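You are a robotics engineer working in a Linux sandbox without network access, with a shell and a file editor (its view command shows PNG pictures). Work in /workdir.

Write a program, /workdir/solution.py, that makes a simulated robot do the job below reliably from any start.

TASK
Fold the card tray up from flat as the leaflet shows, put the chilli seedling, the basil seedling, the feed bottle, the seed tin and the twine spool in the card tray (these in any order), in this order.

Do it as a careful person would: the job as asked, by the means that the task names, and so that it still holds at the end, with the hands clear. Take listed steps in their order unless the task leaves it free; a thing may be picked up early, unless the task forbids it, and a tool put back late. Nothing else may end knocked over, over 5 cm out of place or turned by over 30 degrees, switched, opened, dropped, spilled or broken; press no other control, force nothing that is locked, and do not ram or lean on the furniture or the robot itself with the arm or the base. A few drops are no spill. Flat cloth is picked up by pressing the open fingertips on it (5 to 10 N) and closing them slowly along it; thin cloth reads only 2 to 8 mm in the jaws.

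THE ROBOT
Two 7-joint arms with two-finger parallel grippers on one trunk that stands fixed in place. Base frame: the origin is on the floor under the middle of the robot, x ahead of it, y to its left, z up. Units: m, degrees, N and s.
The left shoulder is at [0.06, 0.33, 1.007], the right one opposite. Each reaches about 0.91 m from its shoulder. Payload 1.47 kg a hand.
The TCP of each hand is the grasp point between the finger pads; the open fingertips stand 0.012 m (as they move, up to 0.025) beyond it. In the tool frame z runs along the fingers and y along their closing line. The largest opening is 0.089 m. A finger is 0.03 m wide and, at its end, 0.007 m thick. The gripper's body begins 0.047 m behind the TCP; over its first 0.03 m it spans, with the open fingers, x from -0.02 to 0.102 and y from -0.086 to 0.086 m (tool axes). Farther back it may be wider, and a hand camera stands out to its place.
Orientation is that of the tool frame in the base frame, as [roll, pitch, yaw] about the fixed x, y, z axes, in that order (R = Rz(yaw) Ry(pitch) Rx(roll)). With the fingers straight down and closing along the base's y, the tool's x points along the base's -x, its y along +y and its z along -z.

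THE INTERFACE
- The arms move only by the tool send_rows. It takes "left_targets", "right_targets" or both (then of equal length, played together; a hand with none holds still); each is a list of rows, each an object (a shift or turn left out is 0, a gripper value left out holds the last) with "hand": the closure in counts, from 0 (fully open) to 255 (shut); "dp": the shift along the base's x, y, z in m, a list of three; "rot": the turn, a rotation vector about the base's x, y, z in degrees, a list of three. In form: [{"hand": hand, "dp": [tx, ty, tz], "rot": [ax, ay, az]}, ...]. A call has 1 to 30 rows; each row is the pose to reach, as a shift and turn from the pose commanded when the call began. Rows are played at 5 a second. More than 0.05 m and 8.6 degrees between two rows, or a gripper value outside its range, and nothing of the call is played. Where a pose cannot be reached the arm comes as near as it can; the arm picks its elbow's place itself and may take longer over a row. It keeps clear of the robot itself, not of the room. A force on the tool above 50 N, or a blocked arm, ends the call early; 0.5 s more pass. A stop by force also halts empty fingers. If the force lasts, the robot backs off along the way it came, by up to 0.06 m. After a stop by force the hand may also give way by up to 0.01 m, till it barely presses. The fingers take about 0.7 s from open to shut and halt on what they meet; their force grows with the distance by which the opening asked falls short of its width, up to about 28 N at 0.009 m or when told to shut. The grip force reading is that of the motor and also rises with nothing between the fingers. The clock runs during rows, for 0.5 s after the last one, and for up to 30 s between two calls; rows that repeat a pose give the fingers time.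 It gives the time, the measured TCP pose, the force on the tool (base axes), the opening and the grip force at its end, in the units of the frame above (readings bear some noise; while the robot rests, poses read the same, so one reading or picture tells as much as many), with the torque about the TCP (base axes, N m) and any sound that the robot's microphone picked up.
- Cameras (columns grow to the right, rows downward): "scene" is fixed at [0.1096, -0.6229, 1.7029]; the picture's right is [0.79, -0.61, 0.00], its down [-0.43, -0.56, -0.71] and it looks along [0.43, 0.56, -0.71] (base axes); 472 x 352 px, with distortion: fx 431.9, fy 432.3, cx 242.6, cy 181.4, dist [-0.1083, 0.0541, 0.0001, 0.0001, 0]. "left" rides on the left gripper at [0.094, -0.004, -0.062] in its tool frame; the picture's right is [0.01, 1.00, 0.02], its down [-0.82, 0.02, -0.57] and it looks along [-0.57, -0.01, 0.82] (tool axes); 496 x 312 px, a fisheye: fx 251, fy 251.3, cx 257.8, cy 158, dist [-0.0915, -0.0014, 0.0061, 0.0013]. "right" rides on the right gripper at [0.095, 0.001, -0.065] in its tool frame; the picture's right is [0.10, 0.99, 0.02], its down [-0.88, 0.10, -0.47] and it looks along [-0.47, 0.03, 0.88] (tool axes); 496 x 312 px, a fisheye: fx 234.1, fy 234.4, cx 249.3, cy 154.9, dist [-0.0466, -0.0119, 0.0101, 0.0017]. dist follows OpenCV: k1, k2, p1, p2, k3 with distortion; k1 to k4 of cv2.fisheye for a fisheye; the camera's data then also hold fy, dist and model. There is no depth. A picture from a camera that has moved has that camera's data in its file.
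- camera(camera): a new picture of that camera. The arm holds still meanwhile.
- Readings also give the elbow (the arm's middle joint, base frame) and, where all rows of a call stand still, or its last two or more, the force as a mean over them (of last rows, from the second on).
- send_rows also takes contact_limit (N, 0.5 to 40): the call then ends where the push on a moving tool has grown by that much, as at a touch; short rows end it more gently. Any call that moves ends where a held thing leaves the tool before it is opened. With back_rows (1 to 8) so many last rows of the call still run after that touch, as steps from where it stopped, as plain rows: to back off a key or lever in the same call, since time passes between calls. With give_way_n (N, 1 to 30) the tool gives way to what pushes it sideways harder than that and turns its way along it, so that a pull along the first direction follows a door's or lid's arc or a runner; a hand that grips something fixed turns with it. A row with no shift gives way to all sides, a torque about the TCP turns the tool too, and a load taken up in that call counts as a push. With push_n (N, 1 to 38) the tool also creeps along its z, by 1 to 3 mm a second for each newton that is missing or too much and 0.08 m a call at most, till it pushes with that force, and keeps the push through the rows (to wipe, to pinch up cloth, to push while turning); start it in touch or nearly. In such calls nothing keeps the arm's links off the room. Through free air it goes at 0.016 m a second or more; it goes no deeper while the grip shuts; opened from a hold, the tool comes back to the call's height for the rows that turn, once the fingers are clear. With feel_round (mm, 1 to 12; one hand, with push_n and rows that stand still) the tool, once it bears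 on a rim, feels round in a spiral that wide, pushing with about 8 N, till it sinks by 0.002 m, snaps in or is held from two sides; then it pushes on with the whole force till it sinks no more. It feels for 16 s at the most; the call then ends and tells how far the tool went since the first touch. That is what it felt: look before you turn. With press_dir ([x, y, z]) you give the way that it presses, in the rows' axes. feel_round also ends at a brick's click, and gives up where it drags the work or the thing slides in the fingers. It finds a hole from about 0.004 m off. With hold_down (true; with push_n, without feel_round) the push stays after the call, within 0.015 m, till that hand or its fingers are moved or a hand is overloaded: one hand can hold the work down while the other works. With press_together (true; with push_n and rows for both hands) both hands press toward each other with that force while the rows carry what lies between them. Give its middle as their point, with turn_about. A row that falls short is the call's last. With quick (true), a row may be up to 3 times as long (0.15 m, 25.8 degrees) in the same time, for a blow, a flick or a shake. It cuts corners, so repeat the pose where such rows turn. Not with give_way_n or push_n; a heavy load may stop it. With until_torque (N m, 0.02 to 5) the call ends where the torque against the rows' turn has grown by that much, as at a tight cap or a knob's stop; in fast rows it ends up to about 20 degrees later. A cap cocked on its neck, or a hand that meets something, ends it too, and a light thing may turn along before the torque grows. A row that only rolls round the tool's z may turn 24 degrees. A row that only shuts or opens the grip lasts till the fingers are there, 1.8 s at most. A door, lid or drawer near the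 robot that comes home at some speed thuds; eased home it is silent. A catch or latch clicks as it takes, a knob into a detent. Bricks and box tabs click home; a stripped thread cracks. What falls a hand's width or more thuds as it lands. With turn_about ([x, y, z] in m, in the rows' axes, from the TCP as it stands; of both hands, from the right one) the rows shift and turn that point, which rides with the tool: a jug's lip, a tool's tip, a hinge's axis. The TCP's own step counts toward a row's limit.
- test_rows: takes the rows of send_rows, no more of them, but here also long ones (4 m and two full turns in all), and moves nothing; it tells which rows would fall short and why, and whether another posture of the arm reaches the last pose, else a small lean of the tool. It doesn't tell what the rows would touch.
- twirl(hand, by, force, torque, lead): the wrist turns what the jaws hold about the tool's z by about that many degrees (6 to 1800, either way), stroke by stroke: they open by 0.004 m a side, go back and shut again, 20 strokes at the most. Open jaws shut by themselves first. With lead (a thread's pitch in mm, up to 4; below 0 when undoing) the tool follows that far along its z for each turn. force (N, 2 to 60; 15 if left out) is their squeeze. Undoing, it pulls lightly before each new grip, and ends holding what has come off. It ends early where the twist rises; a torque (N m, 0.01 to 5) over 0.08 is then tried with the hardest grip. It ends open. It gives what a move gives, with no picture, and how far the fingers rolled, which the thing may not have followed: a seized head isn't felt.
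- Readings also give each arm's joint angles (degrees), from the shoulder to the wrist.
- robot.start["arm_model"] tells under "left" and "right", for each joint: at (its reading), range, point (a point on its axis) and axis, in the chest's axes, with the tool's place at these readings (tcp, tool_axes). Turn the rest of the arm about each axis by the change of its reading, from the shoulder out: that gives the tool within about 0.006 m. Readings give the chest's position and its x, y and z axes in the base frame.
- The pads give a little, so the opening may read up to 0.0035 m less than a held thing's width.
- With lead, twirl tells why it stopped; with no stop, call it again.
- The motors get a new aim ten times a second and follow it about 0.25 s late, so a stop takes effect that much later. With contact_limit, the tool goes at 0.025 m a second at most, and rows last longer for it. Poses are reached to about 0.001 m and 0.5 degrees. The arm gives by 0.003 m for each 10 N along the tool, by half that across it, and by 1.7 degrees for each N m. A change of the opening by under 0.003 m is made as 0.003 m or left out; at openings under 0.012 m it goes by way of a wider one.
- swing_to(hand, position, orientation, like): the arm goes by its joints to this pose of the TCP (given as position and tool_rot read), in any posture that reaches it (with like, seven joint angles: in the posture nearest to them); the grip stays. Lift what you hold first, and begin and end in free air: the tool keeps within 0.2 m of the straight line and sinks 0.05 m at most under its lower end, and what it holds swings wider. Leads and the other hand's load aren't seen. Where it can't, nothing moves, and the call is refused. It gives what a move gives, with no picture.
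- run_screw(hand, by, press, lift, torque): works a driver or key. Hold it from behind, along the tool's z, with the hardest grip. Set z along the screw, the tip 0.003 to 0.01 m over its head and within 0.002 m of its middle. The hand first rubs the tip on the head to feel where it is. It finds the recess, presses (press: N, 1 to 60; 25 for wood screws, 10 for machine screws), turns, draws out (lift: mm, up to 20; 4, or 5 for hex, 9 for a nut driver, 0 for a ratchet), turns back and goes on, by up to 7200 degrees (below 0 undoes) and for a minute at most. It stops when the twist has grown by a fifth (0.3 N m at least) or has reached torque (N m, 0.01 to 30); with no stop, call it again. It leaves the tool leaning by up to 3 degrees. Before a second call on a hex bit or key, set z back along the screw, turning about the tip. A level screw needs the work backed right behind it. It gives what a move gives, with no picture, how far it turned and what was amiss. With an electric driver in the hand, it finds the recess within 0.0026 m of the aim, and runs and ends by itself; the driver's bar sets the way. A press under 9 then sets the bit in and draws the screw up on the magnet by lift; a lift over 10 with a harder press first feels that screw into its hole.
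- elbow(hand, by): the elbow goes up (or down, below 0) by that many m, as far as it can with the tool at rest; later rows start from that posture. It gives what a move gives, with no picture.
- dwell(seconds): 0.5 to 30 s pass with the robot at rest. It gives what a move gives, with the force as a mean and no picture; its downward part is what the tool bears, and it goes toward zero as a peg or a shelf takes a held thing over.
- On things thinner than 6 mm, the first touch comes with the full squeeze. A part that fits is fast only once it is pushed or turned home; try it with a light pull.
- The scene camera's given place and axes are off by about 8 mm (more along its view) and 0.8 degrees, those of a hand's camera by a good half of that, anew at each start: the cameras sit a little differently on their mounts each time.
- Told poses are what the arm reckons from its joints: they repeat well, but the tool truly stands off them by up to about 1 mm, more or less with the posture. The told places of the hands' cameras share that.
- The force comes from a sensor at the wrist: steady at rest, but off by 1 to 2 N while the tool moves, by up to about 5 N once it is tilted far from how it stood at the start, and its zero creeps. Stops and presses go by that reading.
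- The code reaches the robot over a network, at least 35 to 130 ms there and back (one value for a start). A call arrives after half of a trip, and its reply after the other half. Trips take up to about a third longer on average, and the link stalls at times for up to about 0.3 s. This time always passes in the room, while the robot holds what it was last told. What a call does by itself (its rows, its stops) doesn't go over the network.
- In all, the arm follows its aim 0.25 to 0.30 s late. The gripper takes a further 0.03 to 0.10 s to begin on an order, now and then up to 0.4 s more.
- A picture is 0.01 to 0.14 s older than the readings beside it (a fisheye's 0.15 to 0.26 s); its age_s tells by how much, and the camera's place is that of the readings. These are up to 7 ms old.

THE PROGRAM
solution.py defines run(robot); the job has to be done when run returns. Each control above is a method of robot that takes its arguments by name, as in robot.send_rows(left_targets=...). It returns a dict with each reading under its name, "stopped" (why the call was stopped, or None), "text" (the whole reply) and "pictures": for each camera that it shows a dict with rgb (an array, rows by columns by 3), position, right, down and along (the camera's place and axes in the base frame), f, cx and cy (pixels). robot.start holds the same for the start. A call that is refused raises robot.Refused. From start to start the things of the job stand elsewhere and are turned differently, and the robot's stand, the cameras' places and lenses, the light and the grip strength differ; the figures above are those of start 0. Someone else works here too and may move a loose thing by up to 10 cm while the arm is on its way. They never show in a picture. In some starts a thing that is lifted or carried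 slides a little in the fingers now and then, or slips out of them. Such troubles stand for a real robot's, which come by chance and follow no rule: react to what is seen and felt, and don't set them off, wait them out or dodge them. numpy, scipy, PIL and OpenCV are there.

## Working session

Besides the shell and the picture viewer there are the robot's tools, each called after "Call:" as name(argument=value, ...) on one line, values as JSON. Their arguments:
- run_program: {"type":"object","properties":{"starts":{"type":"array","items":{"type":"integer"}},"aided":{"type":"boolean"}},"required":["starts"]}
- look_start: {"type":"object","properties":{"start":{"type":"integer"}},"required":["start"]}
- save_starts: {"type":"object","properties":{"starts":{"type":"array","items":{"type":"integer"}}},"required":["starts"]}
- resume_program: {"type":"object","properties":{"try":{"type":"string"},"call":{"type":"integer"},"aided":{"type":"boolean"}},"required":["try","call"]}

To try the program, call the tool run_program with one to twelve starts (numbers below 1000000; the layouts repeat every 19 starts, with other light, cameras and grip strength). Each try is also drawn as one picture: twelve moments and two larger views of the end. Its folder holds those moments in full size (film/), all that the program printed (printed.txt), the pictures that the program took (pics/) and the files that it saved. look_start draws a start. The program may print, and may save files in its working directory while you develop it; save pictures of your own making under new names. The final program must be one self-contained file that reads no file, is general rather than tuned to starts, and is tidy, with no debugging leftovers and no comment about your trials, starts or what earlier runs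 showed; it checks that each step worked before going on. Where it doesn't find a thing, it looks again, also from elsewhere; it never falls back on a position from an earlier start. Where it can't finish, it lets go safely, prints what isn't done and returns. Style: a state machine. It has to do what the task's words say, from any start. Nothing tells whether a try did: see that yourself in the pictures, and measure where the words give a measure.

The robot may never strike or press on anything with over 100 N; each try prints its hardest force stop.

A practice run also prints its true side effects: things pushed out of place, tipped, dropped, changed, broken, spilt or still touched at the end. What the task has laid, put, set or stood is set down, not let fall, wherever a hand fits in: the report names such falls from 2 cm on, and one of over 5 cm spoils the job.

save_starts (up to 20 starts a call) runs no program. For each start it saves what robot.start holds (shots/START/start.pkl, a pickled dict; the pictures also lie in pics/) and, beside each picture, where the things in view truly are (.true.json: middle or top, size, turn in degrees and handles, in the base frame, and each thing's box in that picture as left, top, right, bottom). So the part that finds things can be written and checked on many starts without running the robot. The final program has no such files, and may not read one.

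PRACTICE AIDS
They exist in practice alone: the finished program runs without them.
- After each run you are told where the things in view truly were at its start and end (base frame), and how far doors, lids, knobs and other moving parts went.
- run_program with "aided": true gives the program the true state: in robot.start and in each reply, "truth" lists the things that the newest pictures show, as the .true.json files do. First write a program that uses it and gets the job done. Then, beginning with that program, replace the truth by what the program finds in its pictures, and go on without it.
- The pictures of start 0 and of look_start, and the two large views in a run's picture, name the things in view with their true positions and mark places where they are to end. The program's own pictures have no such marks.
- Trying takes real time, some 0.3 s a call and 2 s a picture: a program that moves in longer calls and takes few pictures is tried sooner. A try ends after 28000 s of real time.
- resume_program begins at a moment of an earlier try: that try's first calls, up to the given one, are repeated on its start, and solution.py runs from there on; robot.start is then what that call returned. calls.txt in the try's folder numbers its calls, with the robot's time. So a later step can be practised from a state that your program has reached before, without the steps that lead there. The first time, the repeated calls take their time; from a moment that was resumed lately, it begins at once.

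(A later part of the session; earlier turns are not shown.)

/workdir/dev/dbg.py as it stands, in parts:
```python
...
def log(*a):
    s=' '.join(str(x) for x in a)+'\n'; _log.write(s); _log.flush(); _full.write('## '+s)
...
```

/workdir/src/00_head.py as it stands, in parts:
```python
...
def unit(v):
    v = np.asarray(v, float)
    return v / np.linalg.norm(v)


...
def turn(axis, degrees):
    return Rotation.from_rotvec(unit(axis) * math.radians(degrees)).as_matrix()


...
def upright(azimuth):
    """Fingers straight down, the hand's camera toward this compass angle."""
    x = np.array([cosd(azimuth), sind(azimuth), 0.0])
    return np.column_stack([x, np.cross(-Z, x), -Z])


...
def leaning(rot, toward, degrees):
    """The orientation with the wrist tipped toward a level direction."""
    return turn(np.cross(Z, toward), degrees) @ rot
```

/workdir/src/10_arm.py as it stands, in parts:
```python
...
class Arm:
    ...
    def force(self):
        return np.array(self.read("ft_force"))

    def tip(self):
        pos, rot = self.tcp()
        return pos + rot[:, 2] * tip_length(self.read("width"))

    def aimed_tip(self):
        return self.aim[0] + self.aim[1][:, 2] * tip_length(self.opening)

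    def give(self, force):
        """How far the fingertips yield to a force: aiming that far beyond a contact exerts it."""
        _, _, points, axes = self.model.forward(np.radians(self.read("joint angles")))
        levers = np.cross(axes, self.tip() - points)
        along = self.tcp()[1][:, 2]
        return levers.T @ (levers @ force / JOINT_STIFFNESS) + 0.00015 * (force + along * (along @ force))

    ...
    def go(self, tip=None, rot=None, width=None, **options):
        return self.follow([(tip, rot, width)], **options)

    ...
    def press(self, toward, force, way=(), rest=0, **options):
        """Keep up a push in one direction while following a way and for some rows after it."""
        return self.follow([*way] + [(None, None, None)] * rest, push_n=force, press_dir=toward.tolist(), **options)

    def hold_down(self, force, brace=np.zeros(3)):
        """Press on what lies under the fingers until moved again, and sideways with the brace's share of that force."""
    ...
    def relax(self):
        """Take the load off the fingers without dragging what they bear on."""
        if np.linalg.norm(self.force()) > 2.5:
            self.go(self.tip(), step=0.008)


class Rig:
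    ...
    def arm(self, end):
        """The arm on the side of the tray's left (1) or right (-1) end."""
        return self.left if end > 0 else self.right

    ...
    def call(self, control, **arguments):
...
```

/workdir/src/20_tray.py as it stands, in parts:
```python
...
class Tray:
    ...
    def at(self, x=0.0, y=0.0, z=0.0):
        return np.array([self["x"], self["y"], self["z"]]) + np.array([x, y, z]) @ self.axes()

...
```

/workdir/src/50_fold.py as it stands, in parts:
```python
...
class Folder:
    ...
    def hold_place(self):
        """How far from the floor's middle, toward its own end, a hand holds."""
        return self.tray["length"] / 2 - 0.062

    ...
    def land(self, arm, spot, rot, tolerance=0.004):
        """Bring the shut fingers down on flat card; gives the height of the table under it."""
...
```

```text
truly, at the start (base frame, m): card tray middle [0.506, 0.206, 0.735], turned -90.0 degrees; chilli seedling middle [0.479, -0.139, 0.779], turned 141.0 degrees; card tray inside top [0.51, 0.206, 0.737], turned -90.0 degrees; basil seedling middle [0.512, -0.209, 0.779], turned 135.0 degrees; feed bottle middle [0.617, -0.101, 0.781], turned -22.0 degrees; seed tin middle [0.547, -0.115, 0.762], turned 144.0 degrees; twine spool middle [0.586, -0.198, 0.765], turned -144.0 degrees; card tray front wall middle [0.405, 0.205, 0.735], turned to 0.0 degrees (shut 90.0, open 0.0); card tray right front ear middle [0.407, 0.071, 0.735], turned to 0.0 degrees (shut 90.0, open 0.0); card tray right outer wall middle [0.507, 0.073, 0.735], turned to 0.0 degrees (shut 90.0, open 0.0); card tray right wall top middle [0.507, 0.041, 0.735], turned to 0.0 degrees (shut 90.0, open 0.0); card tray left front ear middle [0.405, 0.34, 0.735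], turned to 0.0 degrees (shut 90.0, open 0.0); card tray right inner wall middle [0.507, 0.011, 0.735], turned to 0.0 degrees (shut 90.0, open 0.0); card tray back wall middle [0.607, 0.207, 0.735], turned to 0.0 degrees (shut 90.0, open 0.0); card tray left outer wall middle [0.505, 0.34, 0.735], turned to 0.0 degrees (shut 90.0, open 0.0); card tray right back ear middle [0.606, 0.072, 0.735], turned to 0.0 degrees (shut 90.0, open 0.0)
truly, at the end (base frame, m): card tray middle [0.436, 0.065, 0.735], turned -83.0 degrees; chilli seedling middle [0.469, 0.116, 0.774], turned 169.0 degrees; card tray inside top [0.44, 0.066, 0.737], turned -83.0 degrees; basil seedling middle [0.391, 0.107, 0.774], turned 142.0 degrees; feed bottle middle [0.435, 0.069, 0.776], turned 75.0 degrees; seed tin middle [0.481, 0.022, 0.756], turned 121.0 degrees; twine spool middle [0.402, 0.014, 0.759], turned -146.0 degrees; card tray right wall top middle [0.447, -0.037, 0.791], turned to 89.0 degrees (shut 90.0, open 0.0); parts board middle [0.548, -0.161, 0.738], turned -81.0 degrees; card tray right outer wall middle [0.448, -0.04, 0.763], turned to 89.5 degrees (shut 90.0, open 0.0); card tray right inner wall middle [0.447, -0.033, 0.764], turned to 90.3 degrees (shut 90.0, open 0.0); card tray front wall middle [0.363, 0.057, 0.763], turned to 89.4 degrees (shut 90.0, open 0.0); card tray left wall top middle [0.424, 0.167, 0.791], turned to 87.3 degrees (shut 90.0, open 0.0); card tray back wall middle [0.509, 0.073, 0.763], turned to 89.4 degrees (shut 90.0, open 0.0); card tray left outer wall middle [0.424, 0.17, 0.763], turned to 89.5 degrees (shut 90.0, open 0.0); card tray left inner wall middle [0.425, 0.163, 0.764], turned to 92.0 degrees (shut 90.0, open 0.0)
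truly, parts that move: card tray front wall turns from 90 (shut) to 0 (open) degrees: 0 at the start, 0 to 160.1 on the way, 89.4 at the end; card tray right front ear turns from 90 (shut) to 0 (open) degrees: 0 at the start, -75.5 to 171.7 on the way, 89.6 at the end; card tray right outer wall turns from 90 (shut) to 0 (open) degrees: 0 at the start, 0 to 90.4 on the way, 89.5 at the end; card tray right wall top turns from 90 (shut) to 0 (open) degrees: 0 at the start, 0 to 98.7 on the way, 89 at the end; card tray left front ear turns from 90 (shut) to 0 (open) degrees: 0 at the start, -75.5 to 172 on the way, 89.6 at the end; card tray right inner wall turns from 90 (shut) to 0 (open) degrees: 0 at the start, -5.5 to 107.1 on the way, 90.3 at the end; card tray back wall turns from 90 (shut) to 0 (open) degrees: 0 at the start, 0 to 159.2 on the way, 89.4 at the end; card tray left outer wall turns from 90 (shut) to 0 (open) degrees: 0 at the start, 0 to 89.9 on the way, 89.5 at the end

start 722009: the program ran to its end; ended at 1305 s after 695 calls; force stops 0; side effects: none; picture: runs/062_start722009/film.png
truly, at the start (base frame, m): card tray middle [0.573, 0.201, 0.745], turned -127.0 degrees; chilli seedling middle [0.494, -0.121, 0.789], turned 0.0 degrees; card tray inside top [0.577, 0.198, 0.746], turned -127.0 degrees; basil seedling middle [0.51, -0.192, 0.789], turned -95.0 degrees; feed bottle middle [0.622, -0.137, 0.79], turned 142.0 degrees; seed tin middle [0.551, -0.135, 0.773], turned -85.0 degrees; twine spool middle [0.582, -0.218, 0.775], turned -76.0 degrees; card tray right front ear middle [0.405, 0.145, 0.745], turned to 0.0 degrees (shut 90.0, open 0.0); parts board middle [0.553, -0.167, 0.748], turned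 -98.0 degrees; card tray right outer wall middle [0.485, 0.085, 0.745], turned to 0.0 degrees (shut 90.0, open 0.0); card tray right wall top middle [0.466, 0.06, 0.745], turned to 0.0 degrees (shut 90.0, open 0.0); card tray front wall middle [0.492, 0.262, 0.745], turned to 0.0 degrees (shut 90.0, open 0.0); card tray right inner wall middle [0.448, 0.036, 0.745], turned to 0.0 degrees (shut 90.0, open 0.0); card tray right back ear middle [0.565, 0.024, 0.745], turned to 0.0 degrees (shut 90.0, open 0.0); card tray back wall middle [0.654, 0.139, 0.745], turned to 0.0 degrees (shut 90.0, open 0.0); card tray left front ear middle [0.582, 0.378, 0.745], turned to 0.0 degrees (shut 90.0, open 0.0)
truly, at the end (base frame, m): card tray middle [0.504, 0.085, 0.745], turned -106.0 degrees; chilli seedling middle [0.556, 0.128, 0.783], turned 56.0 degrees; card tray inside top [0.508, 0.083, 0.746], turned -106.0 degrees; basil seedling middle [0.479, 0.15, 0.783], turned -93.0 degrees; feed bottle middle [0.504, 0.086, 0.784], turned -143.0 degrees; seed tin middle [0.447, 0.041, 0.768], turned 147.0 degrees; twine spool middle [0.526, 0.019, 0.769], turned -78.0 degrees; parts board middle [0.553, -0.167, 0.748], turned -98.0 degrees; card tray right wall top middle [0.472, -0.025, 0.801], turned to 88.1 degrees (shut 90.0, open 0.0); card tray right outer wall middle [0.471, -0.028, 0.773], turned to 89.5 degrees (shut 90.0, open 0.0); card tray right inner wall middle [0.473, -0.021, 0.774], turned to 91.2 degrees (shut 90.0, open 0.0); card tray left wall top middle [0.535, 0.194, 0.801], turned to 89.6 degrees (shut 90.0, open 0.0); card tray left outer wall middle [0.536, 0.197, 0.773], turned to 89.5 degrees (shut 90.0, open 0.0); card tray left inner wall middle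 [0.534, 0.19, 0.774], turned to 89.6 degrees (shut 90.0, open 0.0); seed cloth middle [0.681, -0.403, 0.768], its own corners [[0.588, -0.365, 0.757], [0.655, -0.406, 0.744], [0.769, -0.438, 0.744], [0.682, -0.362, 0.782]], 14% lying open; card tray back wall middle [0.574, 0.064, 0.773], turned to 89.4 degrees (shut 90.0, open 0.0)
truly, parts that move: card tray right front ear turns from 90 (shut) to 0 (open) degrees: 0 at the start, -75.1 to 170.8 on the way, 89.6 at the end; card tray right outer wall turns from 90 (shut) to 0 (open) degrees: 0 at the start, 0 to 90.5 on the way, 89.5 at the end; card tray right wall top turns from 90 (shut) to 0 (open) degrees: 0 at the start, 0 to 98.9 on the way, 88.1 at the end; card tray front wall turns from 90 (shut) to 0 (open) degrees: 0 at the start, 0 to 160 on the way, 89.4 at the end; card tray right inner wall turns from 90 (shut) to 0 (open) degrees: 0 at the start, -2.9 to 109.5 on the way, 91.2 at the end; card tray right back ear turns from 90 (shut) to 0 (open) degrees: 0 at the start, -70.1 to 170 on the way, 89.6 at the end; card tray back wall turns from 90 (shut) to 0 (open) degrees: 0 at the start, 0 to 158.5 on the way, 89.4 at the end; card tray left front ear turns from 90 (shut) to 0 (open) degrees: 0 at the start, -75.1 to 172 on the way, 89.6 at the end

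start 741002: the program ran to its end; ended at 1333 s after 698 calls; force stops 2, the hardest at 67 N; side effects: none; picture: runs/062_start741002/film.png
truly, at the start (base frame, m): card tray middle [0.44, 0.212, 0.735], turned -54.0 degrees; chilli seedling middle [0.353, -0.123, 0.778], turned -8.0 degrees; card tray inside top [0.444, 0.214, 0.736], turned -54.0 degrees; basil seedling middle [0.399, -0.187, 0.778], turned -19.0 degrees; feed bottle middle [0.503, -0.123, 0.777], turned 19.0 degrees; seed tin middle [0.438, -0.13, 0.761], turned -41.0 degrees; twine spool middle [0.485, -0.197, 0.765], turned -76.0 degrees; seed cloth middle [0.627, -0.365, 0.758], its own corners [[0.529, -0.341, 0.747], [0.602, -0.373, 0.734], [0.719, -0.387, 0.734], [0.622, -0.324, 0.771]], 14% lying open; parts board middle [0.432, -0.153, 0.737], turned -93.0 degrees; card tray back wall middle [0.518, 0.268, 0.735], turned to 0.0 degrees (shut 90.0, open 0.0); card tray front wall middle [0.363, 0.156, 0.735], turned to 0.0 degrees (shut 90.0, open 0.0); card tray right outer wall middle [0.521, 0.1, 0.735], turned to 0.0 degrees (shut 90.0, open 0.0); card tray right back ear middle [0.596, 0.158, 0.735], turned to 0.0 degrees (shut 90.0, open 0.0); card tray right front ear middle [0.443, 0.047, 0.735], turned to 0.0 degrees (shut 90.0, open 0.0); card tray right wall top middle [0.54, 0.075, 0.735], turned to 0.0 degrees (shut 90.0, open 0.0); card tray left outer wall middle [0.36, 0.323, 0.735], turned to 0.0 degrees (shut 90.0, open 0.0)
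truly, at the end (base frame, m): card tray middle [0.425, 0.074, 0.735], turned -85.0 degrees; chilli seedling middle [0.455, 0.125, 0.773], turned -4.0 degrees; card tray inside top [0.429, 0.074, 0.736], turned -85.0 degrees; basil seedling middle [0.387, 0.119, 0.773], turned -14.0 degrees; feed bottle middle [0.426, 0.077, 0.771], turned 114.0 degrees; seed tin middle [0.462, 0.028, 0.756], turned -68.0 degrees; twine spool middle [0.397, 0.023, 0.76], turned -92.0 degrees; parts board middle [0.432, -0.153, 0.737], turned -93.0 degrees; card tray right wall top middle [0.435, -0.031, 0.792], turned to 88.4 degrees (shut 90.0, open 0.0); card tray right outer wall middle [0.435, -0.034, 0.764], turned to 89.5 degrees (shut 90.0, open 0.0); card tray right inner wall middle [0.434, -0.027, 0.764], turned to 90.8 degrees (shut 90.0, open 0.0); seed cloth middle [0.627, -0.365, 0.758], its own corners [[0.529, -0.341, 0.747], [0.602, -0.373, 0.734], [0.719, -0.387, 0.734], [0.622, -0.324, 0.771]], 14% lying open; card tray left wall top middle [0.416, 0.179, 0.792], turned to 88.4 degrees (shut 90.0, open 0.0); card tray front wall middle [0.359, 0.068, 0.764], turned to 89.4 degrees (shut 90.0, open 0.0); card tray left outer wall middle [0.416, 0.182, 0.764], turned to 89.5 degrees (shut 90.0, open 0.0); card tray left inner wall middle [0.417, 0.175, 0.764], turned to 90.8 degrees (shut 90.0, open 0.0)
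truly, parts that move: card tray back wall turns from 90 (shut) to 0 (open) degrees: 0 at the start, 0 to 158.6 on the way, 89.4 at the end; card tray front wall turns from 90 (shut) to 0 (open) degrees: 0 at the start, 0 to 160.4 on the way, 89.4 at the end; card tray right outer wall turns from 90 (shut) to 0 (open) degrees: 0 at the start, 0 to 90.5 on the way, 89.5 at the end; card tray right back ear turns from 90 (shut) to 0 (open) degrees: 0 at the start, -70.7 to 168.9 on the way, 89.6 at the end; card tray right front ear turns from 90 (shut) to 0 (open) degrees: 0 at the start, -76.5 to 170.2 on the way, 89.6 at the end; card tray right wall top turns from 90 (shut) to 0 (open) degrees: 0 at the start, 0 to 99.4 on the way, 88.4 at the end; card tray left outer wall turns from 90 (shut) to 0 (open) degrees: 0 at the start, 0 to 89.9 on the way, 89.5 at the end; card tray left back ear turns from 90 (shut) to 0 (open) degrees: 0 at the start, -70.7 to 172 on the way, 89.6 at the end
```

```bash
cd /workdir; dev/odd 062 | cut -c1-200; dev/lg 062_start570012 200 | tail -12; dev/lg 062_start684003 200 | tail -22
```

```text
== 062_start532017 
== 062_start551006 swivel() x2 
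== 062_start570012 find_tray() x6 put(4,) x6 
      1   [600] right ['right hand out of reach, approached as far as the arm can: row 14 (row 14: joint 7 at its end (1 is at the shoulder); short by 0.016 m
      1 While putting a thing in the tray: the right arm does not reach far enough
      1   [601] right ['right hand out of reach, approached as far as the arm can: row 3 (row 3: joint 7 at its end (1 is at the shoulder); short by 0.004 m a
      1   [602] right ['right hand out of reach, approached as far as the arm can: row 2 (row 2: joint 7 at its end (1 is at the shoulder); short by 0.004 m a
      1   [607] right ['right hand out of reach, approached as far as the arm can: row 1 (row 1: joint 7 at its end (1 is at the shoulder); short by 0.016 m a
      1 While putting a thing in the tray: the right arm does not reach far enough
== 062_start589013 put(3,) x2 swivel() x2 
== 062_start608014 lift_wall(-1,) x2 
== 062_start627015 
== 062_start646016 lift_wall(1,) x2 
== 062_start665018 swivel() x2 
== 062_start684003 find_things(4,) x6 find_tray() x2 put(4,) x2 swivel() x2 
      1 While putting a thing in the tray: the feed bottle is not in the jaws
      5 While finding the things: not all five things are to be seen
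      1 Gave up while finding the things.
      1 Not done: 1 x feed bottle not seen standing in the tray.
== 062_start703008 
      1   [318] left ['stopped in row 1 (right hand): the force on the tool passed its limit at 50 N (the readings are from after the stop); the commanded pos
      1 While rolling an inner wall in: the left arm's move was stopped by a hard push
== 062_start722009 find_things(2,) x2 pick(2,) x2 put(2,) x2 
      1 While putting a thing in the tray: the seed tin is not in the jaws
== 062_start741002 find_tray() x3 put(3,) x2 swivel() x3 
      1   [59] left ['stopped in row 9 (left hand): the force on the tool passed its limit at 50 N (the readings are from after the stop); the commanded pose 
      1 While turning the tray square: the left arm's move was stopped by a hard push
      1   [77] left ['stopped in row 3 (left hand): the force on the tool passed its limit at 67 N (the readings are from after the stop); the commanded pose 
      1 While turning the tray square: the left arm's move was stopped by a hard push
  [623] right ['right hand out of reach, approached as far as the arm can: row 2 (row 2: joint 7 at its end (1 is at the shoulder); short by 0.004 m and 8.0 degrees)']
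[622] 1181s find_tray()  s0.96
  [628] right ['right hand out of reach, approached as far as the arm can: row 1 (row 1: joint 7 at its end (1 is at the shoulder); short by 0.016 m and 8.0 degrees)']
[627] 1182s put(4,) 
While putting a thing in the tray: the right arm does not reach far enough
  [629] right ['right hand out of reach, approached as far as the arm can: row 2 (row 2: joint 7 at its end (1 is at the shoulder); short by 0.004 m and 8.0 degrees)']
  [630] right ['right hand out of reach, approached as far as the arm can: row 2 (row 2: joint 7 at its end (1 is at the shoulder); short by 0.004 m and 8.0 degrees)']
[629] 1193s find_tray()  s0.80
  [635] right ['right hand out of reach, approached as far as the arm can: row 1 (row 1: joint 7 at its end (1 is at the shoulder); short by 0.007 m and 8.0 degrees)']
  [636] right ['right hand out of reach, approached as far as the arm can: row 2 (row 2: joint 7 at its end (1 is at the shoulder); short by 0.004 m and 8.0 degrees)']
Gave up while putting a thing in the tray.
Not done: 1 x feed bottle not seen standing in the tray.
[535] 1102s pick(3,) seedling w0.0367 1.1N
[567] 1136s put(3,) 
[591] 1169s find_things(4,) ool1.00 ing1.00 tin1.00 ing1.00 tle0.76
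[609] 1208s pick(4,) feed bottle w0.0348 7.3N
[632] 1213s put(4,) 
[636] 1228s find_tray()  s0.96
  [642] right ['heard: thud', 'stopped in row 4 (right hand): the held thing left the tool
[641] 1234s put(4,) 
While putting a thing in the tray: the feed bottle is not in the jaws
[647] 1246s find_tray()  s0.96
[651] 1347s find_things(4,) ool1.00 ing1.00 tin1.00 ing1.00
While finding the things: not all five things are to be seen
[698] 1461s find_things(4,) ool1.00 ing1.00 tin1.00 ing1.00
While finding the things: not all five things are to be seen
[745] 1574s find_things(4,) ool1.00 ing1.00 tin1.00 ing1.00
While finding the things: not all five things are to be seen
[792] 1688s find_things(4,) ool1.00 ing1.00 tin1.00 ing1.00
While finding the things: not all five things are to be seen
[839] 1802s find_things(4,) ool1.00 ing1.00 tin1.00 ing1.00
While finding the things: not all five things are to be seen
Gave up while finding the things.
Not done: 1 x feed bottle not seen standing in the tray.
```

```bash
cd /workdir && dev/lg 062_start741002 170 | sed -n 4,16p; grep -E "^(56|57|58|59|75|76|77|9[1-6]) " runs/062_start741002/full.txt | cut -c1-130; cat dev/sv dev/mk; sed -n 1,80p dev/log.py 2>/dev/null | cut -c1-220; ls dev
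```

```text
[42] 104s slide((0.14,0.28),) at [0.4049 0.1527] 35 s0.94
  [59] left ['stopped in row 9 (left hand): the force on the tool passed its limit at 50 N (the readings are from after the stop)
[51] 126s swivel() at [0.4049 0.1527] 35 s0.94
While turning the tray square: the left arm's move was stopped by a hard push
[61] 149s find_tray()  s0.98
  [77] left ['stopped in row 3 (left hand): the force on the tool passed its limit at 67 N (the readings are from after the stop)
[69] 167s swivel() at [0.4133 0.1579] 30 s0.98
While turning the tray square: the left arm's move was stopped by a hard push
[79] 192s find_tray()  s0.99
[87] 223s swivel() at [0.4555 0.1652] 6 s1.00
[101] 237s slide((0.14,0.28),) at [0.4268 0.1572] 6 s0.96
[109] 256s hold(-1,-1)  s1.00
[118] 288s lift_wall(-1,) fw=30 s0.97
56 send_rows left t=118.9 p[0.298  0.3024 0.7633] F[0.1, 0.2, 0.2] w0.0 g22.7 q[  0 -24   9 175   7  30  92] |  None None tNone []
57 send_rows left t=122.6 p[0.2995 0.3024 0.7356] F[0.0, 0.0, -0.2] w0.0 g22.0 q[ -1 -15  10 175   7  20  92] |  None None tNone [
58 send_rows left t=123.6 p[0.2996 0.3024 0.7354] F[-0.1, 0.4, 14.7] w0.0 g21.9 q[  0 -15  10 175   7  19  92] |  None None tNone 
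59 send_rows left t=125.8 p[0.3375 0.3234 0.7358] F[-0.2, 0.2, 0.9] w0.0 g22.4 q[ -5  -8   8 168   3  20  89] |  None None tNone [
75 send_rows left t=165.0 p[0.3216 0.3167 0.736 ] F[-0.1, 0.3, 0.3] w0.0 g22.2 q[ -6 -11  10 171   6  19  89] |  None None tNone [
76 send_rows left t=166.0 p[0.3216 0.3167 0.7358] F[-1.8, 2.0, 15.0] w0.0 g22.2 q[ -5 -11  10 171   6  19  89] |  None None tNone 
77 send_rows left t=167.1 p[0.3257 0.3187 0.7356] F[-0.3, 0.5, 0.8] w0.0 g22.0 q[ -6 -10  10 170   5  20  89] |  None None tNone [
91 send_rows left t=202.9 p[0.3453 0.2813 0.7629] F[-0.1, 0.3, 0.0] w0.0 g21.6 q[ -5 -13  17 165   8  28  94] |  None None tNone [
92 send_rows left t=206.6 p[0.3462 0.2811 0.7356] F[0.0, 0.3, 0.4] w0.0 g21.9 q[ -6  -5  18 165   5  20  97] |  None None tNone ["
93 send_rows left t=207.6 p[0.3462 0.2811 0.7353] F[-0.6, 0.4, 13.6] w0.0 g22.0 q[ -6  -6  18 166   5  19  97] |  None None tNone 
94 send_rows left t=212.4 p[0.472  0.3026 0.7356] F[-5.6, 0.4, 11.9] w0.0 g21.9 q[ -9  13  12 141  -6  27  98] |  None None tNone 
95 send_rows left t=213.2 p[0.472  0.3026 0.7358] F[-1.7, 0.0, 2.9] w0.0 g21.6 q[ -9  13  12 141  -6  27  98] |  None None tNone [
96 send_rows right t=214.0 p[0.438  0.1183 0.7402] F[-0.4, 0.3, 1.9] w0.0 g21.7 q[ 36  32  12 115  16  22 121] |  None None tNone 
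#!/usr/bin/env python3
import sys,pickle
S=pickle.load(open('/workdir/runs/%s/j%03d.pkl'%(sys.argv[1],int(sys.argv[2])),'rb'))
open('/workdir/dev/saved.py','w').write('SAVED=%r\n'%((int(sys.argv[2]),S),)); print(S['step'])
#!/bin/bash
cd /workdir; cat src/[0-8]*.py dev/dbg.py "$@" > solution.py; python3 -m py_compile solution.py
FL
L
LL
M.pkl
S.py
cam.py
dbg.py
e1.py
e10.py
e11.py
e12.py
e13.py
e2.py
e3.py
e4.py
e5.py
e6.py
e7.py
e8.py
e9.py
ed.py
f1.py
fl
g1.py
hover.pkl
j.py
layouts.py
lg
lib0.py
mk
mont.py
o1.py
o2.py
o3.py
odd
rl
saved.py
sv
t1.py
t10.py
t11.py
t12.py
t13.py
t14.py
t15.py
t16.py
t17.py
t18.py
t19.py
t2.py
t20.py
t21.py
t3.py
t30.py
t4.py
t5.py
t6.py
t7.py
t8.py
t9.py
x1.py
x2.py
x3.py
```

```bash
cd /workdir && cat dev/dbg.py | cut -c1-260 && dev/sv 062_start741002 69 && cat > dev/x4.py <<'E'
def trial(j):
    tray,f,rig=j.tray,j.folder,j.rig; arm=rig.left
    degrees=j.mat_yaw-tray['yaw']
    pivot, spot = tray.at(0, -f.hold_place()), tray.at(0, tray["length"] / 2 + 0.075)
    f.land(rig.right, pivot, leaning(upright(-90), -Y, 18)); rig.right.hold_down(6)
    f.land(arm, spot, upright(90))
    arm.go(arm.tip()+arm.give(-15*Z),step=0.004)
    d=unit(turn(Z,-3)@(spot-pivot)+pivot-spot)
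    def show():
        rig.call('camera',camera='scene'); log(np.round(arm.tip(),4),arm.force(),rig.right.force(),TR['card tray']['centre'],TR['card tray']['yaw'],{k[10:]:v['now'] for k,v in TR.items() if abs(v.get('now') or 0)>0.05})
    show()
    for i in range(12):
        arm.press(-Z,15,[(arm.aimed_tip()+0.003*d,None,None)],rest=1); show()
E
dev/mk dev/saved.py dev/x4.py dev/j.py
```

```text
ARM= {'arm_model': {'left': {'at': [50.56, -14.46, -23.06, 117.54, -5.78, 75.85, -150.41], 'range': [[-175.0, 175.0], [-116.0, 118.0], [-175.0, 175.0], [-3.0, 181.0], [-175.0, 175.0], [-95.0, 178.0], [-175.0, 175.0]], 'point': [[0.06, 0.33, 0.0], [0.06, 0.33, 
import pickle, traceback
np.set_printoptions(precision=4,suppress=True,linewidth=200)
_log=open('log.txt','w'); _full=open('full.txt','w'); TR={}; NC=[0]
def log(*a):
    s=' '.join(str(x) for x in a)+'\n'; _log.write(s); _log.flush(); _full.write('## '+s)
print=log
def _note(rep):
    for t in rep.get('truth') or []: TR[t['name']]=t
def angles():
    return ' '.join('%s=%.0f'%(''.join(w[0] for w in n.split()[2:]),t['now']) for n,t in sorted(TR.items()) if abs(t.get('now',0))>1.5)
def tinfo():
    t=TR.get('card tray',{}); return '%s %s %s t%s'%(angles(),t.get('centre'),t.get('yaw'),t.get('tilt'))
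_call=Rig.call
def _dcall(self,control,**a):
    rep=_call(self,control,**a); _note(rep); NC[0]+=1
    extra=[l for l in rep['text'].split('\n') if not l.startswith(('left_','right_','left joints allow','right joints allow','chest','clock','stops so far'))]
    h='left' if 'left_targets' in a or a.get('hand')=='left' or a.get('camera')=='left' else 'right'
    r=self.reply
    _full.write('%d %s %s t=%s p%s F%s w%s g%s q%s | %s %s\n'%(NC[0],control,h,r['clock'],getattr(self,h).tip(),r[h+'_ft_force'],r[h+'_width'],r[h+'_finger_force'],np.round(r[h+'_joint angles']).astype(int),tinfo(),extra if control!='camera' else ''));_full.fl
    if control=='camera':
        pickle.dump({'pic':rep['pictures'][a['camera']],'cam':a['camera'],'truth':rep.get('truth'),'reply':{k:v for k,v in r.items() if k!='pictures'}},open('p%03d.pkl'%NC[0],'wb'))
    elif extra and 'as much as was asked' not in extra[0]: log('  [%d]'%NC[0],h,[e[:220] for e in extra])
    return rep
Rig.call=_dcall
def st(arm,tag=''):
    log('[%d]'%NC[0],tag,arm.hand[0],arm.tip(),'F',arm.force(),'w',arm.read('width'),'|',tinfo())
def devrig(robot,n0=0):
    NC[0]=n0
    if 'arm_model' not in robot.start: robot.start.update(ARM)
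    if 'left_position' not in robot.start:
        robot.start.update(robot.dwell(seconds=0.5)); NC[0]+=1
    _note(robot.start); g=Rig(robot)
    for a in (g.left,g.right):
        if np.linalg.norm(a.force())>2: a.aim=(a.aim[0]-a.give(a.force()),a.aim[1]); a.crept=True
    return g
('swivel', ())
```

Call:
resume_program(try="062_start741002", call=69, aided=true)

```text
start 741002: the program ran to its end; ended at 178 s after 31 calls; force stops 1, the hardest at 50 N; side effects: order tray is still touched; order tray left roll is still touched; order tray left inner is still touched; picture: runs/063_start741002/film.png
truly, at the start (base frame, m): card tray middle [0.44, 0.212, 0.735], turned -54.0 degrees; chilli seedling middle [0.353, -0.123, 0.778], turned -8.0 degrees; card tray inside top [0.444, 0.214, 0.736], turned -54.0 degrees; basil seedling middle [0.399, -0.187, 0.778], turned -19.0 degrees; feed bottle middle [0.503, -0.123, 0.777], turned 19.0 degrees; seed tin middle [0.438, -0.13, 0.761], turned -41.0 degrees; twine spool middle [0.485, -0.197, 0.765], turned -76.0 degrees; seed cloth middle [0.627, -0.365, 0.758], its own corners [[0.529, -0.341, 0.747], [0.602, -0.373, 0.734], [0.719, -0.387, 0.734], [0.622, -0.324, 0.771]], 14% lying open; parts board middle [0.432, -0.153, 0.737], turned -93.0 degrees; card tray back wall middle [0.518, 0.268, 0.735], turned to 0.0 degrees (shut 90.0, open 0.0); card tray front wall middle [0.363, 0.156, 0.735], turned to 0.0 degrees (shut 90.0, open 0.0); card tray right outer wall middle [0.521, 0.1, 0.735], turned to 0.0 degrees (shut 90.0, open 0.0); card tray right back ear middle [0.596, 0.158, 0.735], turned to 0.0 degrees (shut 90.0, open 0.0); card tray right front ear middle [0.443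, 0.047, 0.735], turned to 0.0 degrees (shut 90.0, open 0.0); card tray right wall top middle [0.54, 0.075, 0.735], turned to 0.0 degrees (shut 90.0, open 0.0); card tray left outer wall middle [0.36, 0.323, 0.735], turned to 0.0 degrees (shut 90.0, open 0.0)
truly, at the end (base frame, m): card tray middle [0.421, 0.163, 0.735], turned -65.0 degrees; chilli seedling middle [0.353, -0.123, 0.778], turned -8.0 degrees; card tray inside top [0.424, 0.165, 0.736], turned -65.0 degrees; basil seedling middle [0.399, -0.187, 0.778], turned -19.0 degrees; feed bottle middle [0.503, -0.123, 0.777], turned 19.0 degrees; seed tin middle [0.438, -0.13, 0.761], turned -41.0 degrees; twine spool middle [0.485, -0.197, 0.765], turned -76.0 degrees; card tray left wall top middle [0.348, 0.316, 0.735], turned to -0.1 degrees (shut 90.0, open 0.0); card tray left inner wall middle [0.335, 0.345, 0.735], turned to 0.1 degrees (shut 90.0, open 0.0); card tray left outer wall middle [0.362, 0.287, 0.735], turned to -0.0 degrees (shut 90.0, open 0.0); card tray right outer wall middle [0.479, 0.039, 0.735], turned to 0.0 degrees (shut 90.0, open 0.0); card tray left back ear middle [0.448, 0.325, 0.735], turned to 0.0 degrees (shut 90.0, open 0.0); card tray front wall middle [0.334, 0.122, 0.735], turned to 0.0 degrees (shut 90.0, open 0.0); card tray left front ear middle [0.278, 0.245, 0.735], turned to 0.0 degrees (shut 90.0, open 0.0); card tray right wall top middle [0.493, 0.01, 0.735], turned to 0.0 degrees (shut 90.0, open 0.0); card tray back wall middle [0.507, 0.204, 0.735], turned to 0.0 degrees (shut 90.0, open 0.0)
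truly, parts that move: card tray back wall turns from 90 (shut) to 0 (open) degrees: 0 at the start, 0 to 0 on the way, 0 at the end; card tray front wall turns from 90 (shut) to 0 (open) degrees: 0 at the start, 0 to 0 on the way, 0 at the end; card tray right outer wall turns from 90 (shut) to 0 (open) degrees: 0 at the start, 0 to 0 on the way, 0 at the end; card tray right back ear turns from 90 (shut) to 0 (open) degrees: 0 at the start, 0 to 0 on the way, 0 at the end; card tray right front ear turns from 90 (shut) to 0 (open) degrees: 0 at the start, 0 to 0 on the way, 0 at the end; card tray right wall top turns from 90 (shut) to 0 (open) degrees: 0 at the start, 0 to 0 on the way, 0 at the end; card tray left outer wall turns from 90 (shut) to 0 (open) degrees: 0 at the start, 0 to 0 on the way, -0 at the end; card tray left back ear turns from 90 (shut) to 0 (open) degrees: 0 at the start, 0 to 0 on the way, 0 at the end
```

```bash
cd /workdir && cut -c1-220 runs/063*/printed.txt | tail -20
```

```text
(no output)
```

```bash
cd /workdir && cut -c1-200 runs/063*/log.txt | tail -20
```

```text
[0.3214 0.3166 0.7355] [-1.7  1.5 15. ] [-1.  -0.4  4.6] [0.413, 0.158, 0.735] -60.0 {'left inner wall': 0.1}
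[0.3215 0.3167 0.7355] [-6.5 -3.4 18.4] [-0.7 -0.2  4.3] [0.413, 0.158, 0.735] -60.0 {'left inner wall': 0.1}
[0.3239 0.3184 0.7355] [-5.1 -4.3 14.4] [-0.5  0.4  4.3] [0.414, 0.159, 0.735] -60.0 {'left inner wall': 0.1, 'left wall top': -0.1}
[0.3261 0.3197 0.7356] [-6.6 -3.5 15.5] [-0.3  0.6  4.4] [0.415, 0.16, 0.735] -61.0 {'left inner wall': 0.1}
[0.3291 0.3214 0.7353] [-6.1 -3.1 15.4] [-0.2  0.6  4.5] [0.415, 0.16, 0.735] -61.0 {'left inner wall': 0.1}
[0.3301 0.3221 0.7354] [-7.1 -3.3 16.4] [-0.1  0.8  4.5] [0.416, 0.16, 0.735] -62.0 {'left inner wall': 0.1, 'left wall top': -0.1}
[0.333  0.3238 0.7357] [-6.5 -3.4 14.9] [0.  1.  4.4] [0.416, 0.161, 0.735] -62.0 {'left inner wall': 0.1, 'left wall top': -0.1}
[0.336  0.325  0.7357] [-6.7 -3.1 14.7] [0.1 0.9 4.3] [0.417, 0.161, 0.735] -63.0 {'left inner wall': 0.1, 'left wall top': -0.1}
[0.3385 0.3266 0.7355] [-6.4 -3.6 15.5] [0.2 1.  4.3] [0.418, 0.161, 0.735] -63.0 {'left inner wall': 0.1, 'left wall top': -0.1}
[0.3408 0.3279 0.7357] [-4.8 -4.7 12.7] [-0.4  0.6  4.9] [0.419, 0.162, 0.735] -63.0 {'left inner wall': 0.1, 'left wall top': -0.1}
[0.3442 0.3299 0.7357] [-6.  -4.  14.6] [0.  1.1 4.3] [0.419, 0.163, 0.735] -64.0 {'left inner wall': 0.1}
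[0.3462 0.3309 0.7355] [-6.1 -3.4 14.8] [-0.2  0.8  4.3] [0.42, 0.163, 0.735] -64.0 {'left inner wall': 0.1, 'left wall top': -0.1}
[0.3484 0.3321 0.7355] [-6.  -4.3 15. ] [-0.5  0.4  4.7] [0.421, 0.163, 0.735] -65.0 {'left inner wall': 0.1, 'left wall top': -0.1}
```

```bash
cd /workdir && cat > dev/x4.py <<'E'
def trial(j):
    tray,f,rig=j.tray,j.folder,j.rig; arm=rig.left
    pivot, spot = tray.at(0, -f.hold_place()), tray.at(0, tray["length"] / 2 + 0.075)
    f.land(rig.right, pivot, leaning(upright(-90), -Y, 18)); rig.right.hold_down(6)
    f.land(arm, spot, upright(90))
    d=unit(turn(Z,-3)@(spot-pivot)+pivot-spot)
    def drag(shifts, force, step):
        self=arm
        start = self.tip() + self.give(-force * Z)
        lead = self.give(0.38 * force * unit(shifts[-1]))
        self.go(start, step=0.004)
        try: self.press(-Z, force, [(start + lead + by, None, None) for by in shifts], rest=2, step=step); r='ok'
        except Trouble: r='STOP'
        self.relax(); return r
    for step in (0.004,0.008,0.003,0.004,0.008,0.003,0.004,0.008,0.003,0.004,0.008,0.003):
        a=drag([(spot+0.04*d-arm.tip())*[1,1,0]],15,step); b=drag([(spot-0.02*d-arm.tip())*[1,1,0]],15,step)
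        log(step,a,b)
E
dev/mk dev/saved.py dev/x4.py dev/j.py
```

```text
(no output)
```

Call:
resume_program(try="062_start741002", call=69)

```text
start 741002: the program ran to its end; ended at 306 s after 77 calls; force stops 0; side effects: order tray is still touched; order tray left roll is still touched; order tray left inner is still touched; picture: runs/064_start741002/film.png
truly, at the start (base frame, m): card tray middle [0.44, 0.212, 0.735], turned -54.0 degrees; chilli seedling middle [0.353, -0.123, 0.778], turned -8.0 degrees; card tray inside top [0.444, 0.214, 0.736], turned -54.0 degrees; basil seedling middle [0.399, -0.187, 0.778], turned -19.0 degrees; feed bottle middle [0.503, -0.123, 0.777], turned 19.0 degrees; seed tin middle [0.438, -0.13, 0.761], turned -41.0 degrees; twine spool middle [0.485, -0.197, 0.765], turned -76.0 degrees; seed cloth middle [0.627, -0.365, 0.758], its own corners [[0.529, -0.341, 0.747], [0.602, -0.373, 0.734], [0.719, -0.387, 0.734], [0.622, -0.324, 0.771]], 14% lying open; parts board middle [0.432, -0.153, 0.737], turned -93.0 degrees; card tray back wall middle [0.518, 0.268, 0.735], turned to 0.0 degrees (shut 90.0, open 0.0); card tray front wall middle [0.363, 0.156, 0.735], turned to 0.0 degrees (shut 90.0, open 0.0); card tray right outer wall middle [0.521, 0.1, 0.735], turned to 0.0 degrees (shut 90.0, open 0.0); card tray right back ear middle [0.596, 0.158, 0.735], turned to 0.0 degrees (shut 90.0, open 0.0); card tray right front ear middle [0.443, 0.047, 0.735], turned to 0.0 degrees (shut 90.0, open 0.0); card tray right wall top middle [0.54, 0.075, 0.735], turned to 0.0 degrees (shut 90.0, open 0.0); card tray left outer wall middle [0.36, 0.323, 0.735], turned to 0.0 degrees (shut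 90.0, open 0.0)
truly, at the end (base frame, m): card tray middle [0.417, 0.165, 0.735], turned -53.0 degrees; chilli seedling middle [0.353, -0.123, 0.778], turned -8.0 degrees; card tray inside top [0.42, 0.167, 0.736], turned -53.0 degrees; basil seedling middle [0.399, -0.187, 0.778], turned -19.0 degrees; feed bottle middle [0.503, -0.123, 0.777], turned 19.0 degrees; seed tin middle [0.438, -0.13, 0.761], turned -41.0 degrees; twine spool middle [0.485, -0.197, 0.765], turned -76.0 degrees; card tray left wall top middle [0.316, 0.3, 0.735], turned to -0.1 degrees (shut 90.0, open 0.0); card tray left inner wall middle [0.297, 0.326, 0.735], turned to 0.1 degrees (shut 90.0, open 0.0); card tray left outer wall middle [0.335, 0.275, 0.735], turned to 0.0 degrees (shut 90.0, open 0.0); card tray right outer wall middle [0.499, 0.054, 0.735], turned to 0.0 degrees (shut 90.0, open 0.0); card tray front wall middle [0.34, 0.107, 0.735], turned to 0.0 degrees (shut 90.0, open 0.0); card tray left front ear middle [0.261, 0.216, 0.735], turned to 0.0 degrees (shut 90.0, open 0.0); card tray left back ear middle [0.412, 0.329, 0.735], turned to 0.0 degrees (shut 90.0, open 0.0); card tray right front ear middle [0.422, 0.0, 0.735], turned to 0.0 degrees (shut 90.0, open 0.0); card tray right wall top middle [0.518, 0.029, 0.735], turned to -0.0 degrees (shut 90.0, open 0.0)
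truly, parts that move: card tray back wall turns from 90 (shut) to 0 (open) degrees: 0 at the start, 0 to 0 on the way, 0 at the end; card tray front wall turns from 90 (shut) to 0 (open) degrees: 0 at the start, 0 to 0 on the way, 0 at the end; card tray right outer wall turns from 90 (shut) to 0 (open) degrees: 0 at the start, 0 to 0 on the way, 0 at the end; card tray right back ear turns from 90 (shut) to 0 (open) degrees: 0 at the start, 0 to 0 on the way, 0 at the end; card tray right front ear turns from 90 (shut) to 0 (open) degrees: 0 at the start, 0 to 0 on the way, 0 at the end; card tray right wall top turns from 90 (shut) to 0 (open) degrees: 0 at the start, 0 to 0 on the way, -0 at the end; card tray left outer wall turns from 90 (shut) to 0 (open) degrees: 0 at the start, 0 to 0 on the way, 0 at the end; card tray left back ear turns from 90 (shut) to 0 (open) degrees: 0 at the start, 0 to 0 on the way, 0 at the end
```

```bash
cd /workdir && cut -c1-120 runs/064*/log.txt | tail -24
```

```text
0.004 ok ok
0.008 ok ok
0.003 ok ok
0.004 ok ok
0.008 ok ok
0.003 ok ok
0.004 ok ok
0.008 ok ok
0.003 ok ok
0.004 ok ok
0.008 ok ok
0.003 ok ok
```

```bash
cd /workdir && cat > dev/x4.py <<'E'
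def trial(j):
    tray,f,rig=j.tray,j.folder,j.rig; arm=rig.left
    pivot, spot = tray.at(0, -f.hold_place()), tray.at(0, tray["length"] / 2 + 0.075)
    f.land(rig.right, pivot, leaning(upright(-90), -Y, 18)); rig.right.hold_down(6)
    f.land(arm, spot, upright(90))
    def drag(shifts, force, step):
        self=arm
        start = self.tip() + self.give(-force * Z)
        lead = self.give(0.38 * force * unit(shifts[-1]))
        self.go(start, step=0.004)
        try: self.press(-Z, force, [(start + lead + by, None, None) for by in shifts], rest=2, step=step); r='ok'
        except Trouble: r='STOP'
        self.relax(); return r
    for step in (0.008,0.004)*7:
        a=drag([turn(Z, a) @ (spot - pivot) + pivot - spot for a in np.linspace(0, 1.25 * (j.mat_yaw-tray['yaw']), 7)[1:]],15,step); p=arm.tip(); b=drag([(spot-arm.tip())*[1,1,0]],15,0.006)
        log(step,a,p,b)
E
dev/mk dev/saved.py dev/x4.py dev/j.py
```

```text
(no output)
```

Call:
resume_program(try="062_start741002", call=69)

```text
start 741002: the program ran to its end; ended at 417 s after 95 calls; force stops 1, the hardest at 52 N; side effects: order tray is still touched; order tray left side is still touched; order tray left roll is still touched; order tray left inner is still touched; picture: runs/065_start741002/film.png
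truly, at the start (base frame, m): card tray middle [0.44, 0.212, 0.735], turned -54.0 degrees; chilli seedling middle [0.353, -0.123, 0.778], turned -8.0 degrees; card tray inside top [0.444, 0.214, 0.736], turned -54.0 degrees; basil seedling middle [0.399, -0.187, 0.778], turned -19.0 degrees; feed bottle middle [0.503, -0.123, 0.777], turned 19.0 degrees; seed tin middle [0.438, -0.13, 0.761], turned -41.0 degrees; twine spool middle [0.485, -0.197, 0.765], turned -76.0 degrees; seed cloth middle [0.627, -0.365, 0.758], its own corners [[0.529, -0.341, 0.747], [0.602, -0.373, 0.734], [0.719, -0.387, 0.734], [0.622, -0.324, 0.771]], 14% lying open; parts board middle [0.432, -0.153, 0.737], turned -93.0 degrees; card tray back wall middle [0.518, 0.268, 0.735], turned to 0.0 degrees (shut 90.0, open 0.0); card tray front wall middle [0.363, 0.156, 0.735], turned to 0.0 degrees (shut 90.0, open 0.0); card tray right outer wall middle [0.521, 0.1, 0.735], turned to 0.0 degrees (shut 90.0, open 0.0); card tray right back ear middle [0.596, 0.158, 0.735], turned to 0.0 degrees (shut 90.0, open 0.0); card tray right front ear middle [0.443, 0.047, 0.735], turned to 0.0 degrees (shut 90.0, open 0.0); card tray right wall top middle [0.54, 0.075, 0.735], turned to 0.0 degrees (shut 90.0, open 0.0); card tray left outer wall middle [0.36, 0.323, 0.735], turned to 0.0 degrees (shut 90.0, open 0.0)
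truly, at the end (base frame, m): card tray middle [0.433, 0.185, 0.735], turned -57.0 degrees; chilli seedling middle [0.353, -0.123, 0.778], turned -8.0 degrees; card tray inside top [0.437, 0.187, 0.736], turned -57.0 degrees; basil seedling middle [0.399, -0.187, 0.778], turned -19.0 degrees; feed bottle middle [0.503, -0.123, 0.777], turned 19.0 degrees; seed tin middle [0.438, -0.13, 0.761], turned -41.0 degrees; twine spool middle [0.485, -0.197, 0.765], turned -76.0 degrees; card tray left wall top middle [0.341, 0.326, 0.735], turned to -0.0 degrees (shut 90.0, open 0.0); card tray left inner wall middle [0.323, 0.352, 0.735], turned to 0.0 degrees (shut 90.0, open 0.0); card tray left outer wall middle [0.358, 0.299, 0.735], turned to -0.0 degrees (shut 90.0, open 0.0); card tray left front ear middle [0.281, 0.246, 0.735], turned to 0.0 degrees (shut 90.0, open 0.0); card tray right outer wall middle [0.509, 0.07, 0.735], turned to 0.0 degrees (shut 90.0, open 0.0); card tray front wall middle [0.353, 0.132, 0.735], turned to 0.0 degrees (shut 90.0, open 0.0); card tray right front ear middle [0.429, 0.02, 0.735], turned to 0.0 degrees (shut 90.0, open 0.0); card tray right wall top middle [0.526, 0.043, 0.735], turned to 0.0 degrees (shut 90.0, open 0.0); card tray left back ear middle [0.438, 0.349, 0.735], turned to 0.0 degrees (shut 90.0, open 0.0)
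truly, parts that move: card tray back wall turns from 90 (shut) to 0 (open) degrees: 0 at the start, 0 to 0 on the way, 0 at the end; card tray front wall turns from 90 (shut) to 0 (open) degrees: 0 at the start, 0 to 0 on the way, 0 at the end; card tray right outer wall turns from 90 (shut) to 0 (open) degrees: 0 at the start, 0 to 0 on the way, 0 at the end; card tray right back ear turns from 90 (shut) to 0 (open) degrees: 0 at the start, 0 to 0 on the way, 0 at the end; card tray right front ear turns from 90 (shut) to 0 (open) degrees: 0 at the start, 0 to 0 on the way, 0 at the end; card tray right wall top turns from 90 (shut) to 0 (open) degrees: 0 at the start, 0 to 0 on the way, 0 at the end; card tray left outer wall turns from 90 (shut) to 0 (open) degrees: 0 at the start, 0 to 0 on the way, -0 at the end; card tray left back ear turns from 90 (shut) to 0 (open) degrees: 0 at the start, 0 to 0 on the way, 0 at the end
```

```bash
cd /workdir && cut -c1-120 runs/065*/log.txt | tail -24
```

```text
0.008 ok [0.48   0.3443 0.7357] ok
0.004 ok [0.4822 0.3436 0.7358] ok
0.008 ok [0.4812 0.3437 0.7359] ok
0.004 ok [0.4835 0.3439 0.736 ] ok
0.008 ok [0.4835 0.3421 0.7363] ok
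0.004 ok [0.4829 0.3435 0.7358] ok
  [115] left ['stopped in row 3 (left hand): the force on the tool passed its limit at 52 N (the readings are from after
0.008 STOP [0.327  0.3173 0.7358] ok
0.004 ok [0.4824 0.3446 0.7358] ok
0.008 ok [0.4838 0.3439 0.7366] ok
0.004 ok [0.4819 0.3429 0.7357] ok
0.008 ok [0.4812 0.3443 0.736 ] ok
0.004 ok [0.4807 0.3445 0.7358] ok
0.008 ok [0.4804 0.3442 0.7375] ok
0.004 ok [0.4816 0.3451 0.7359] ok
```

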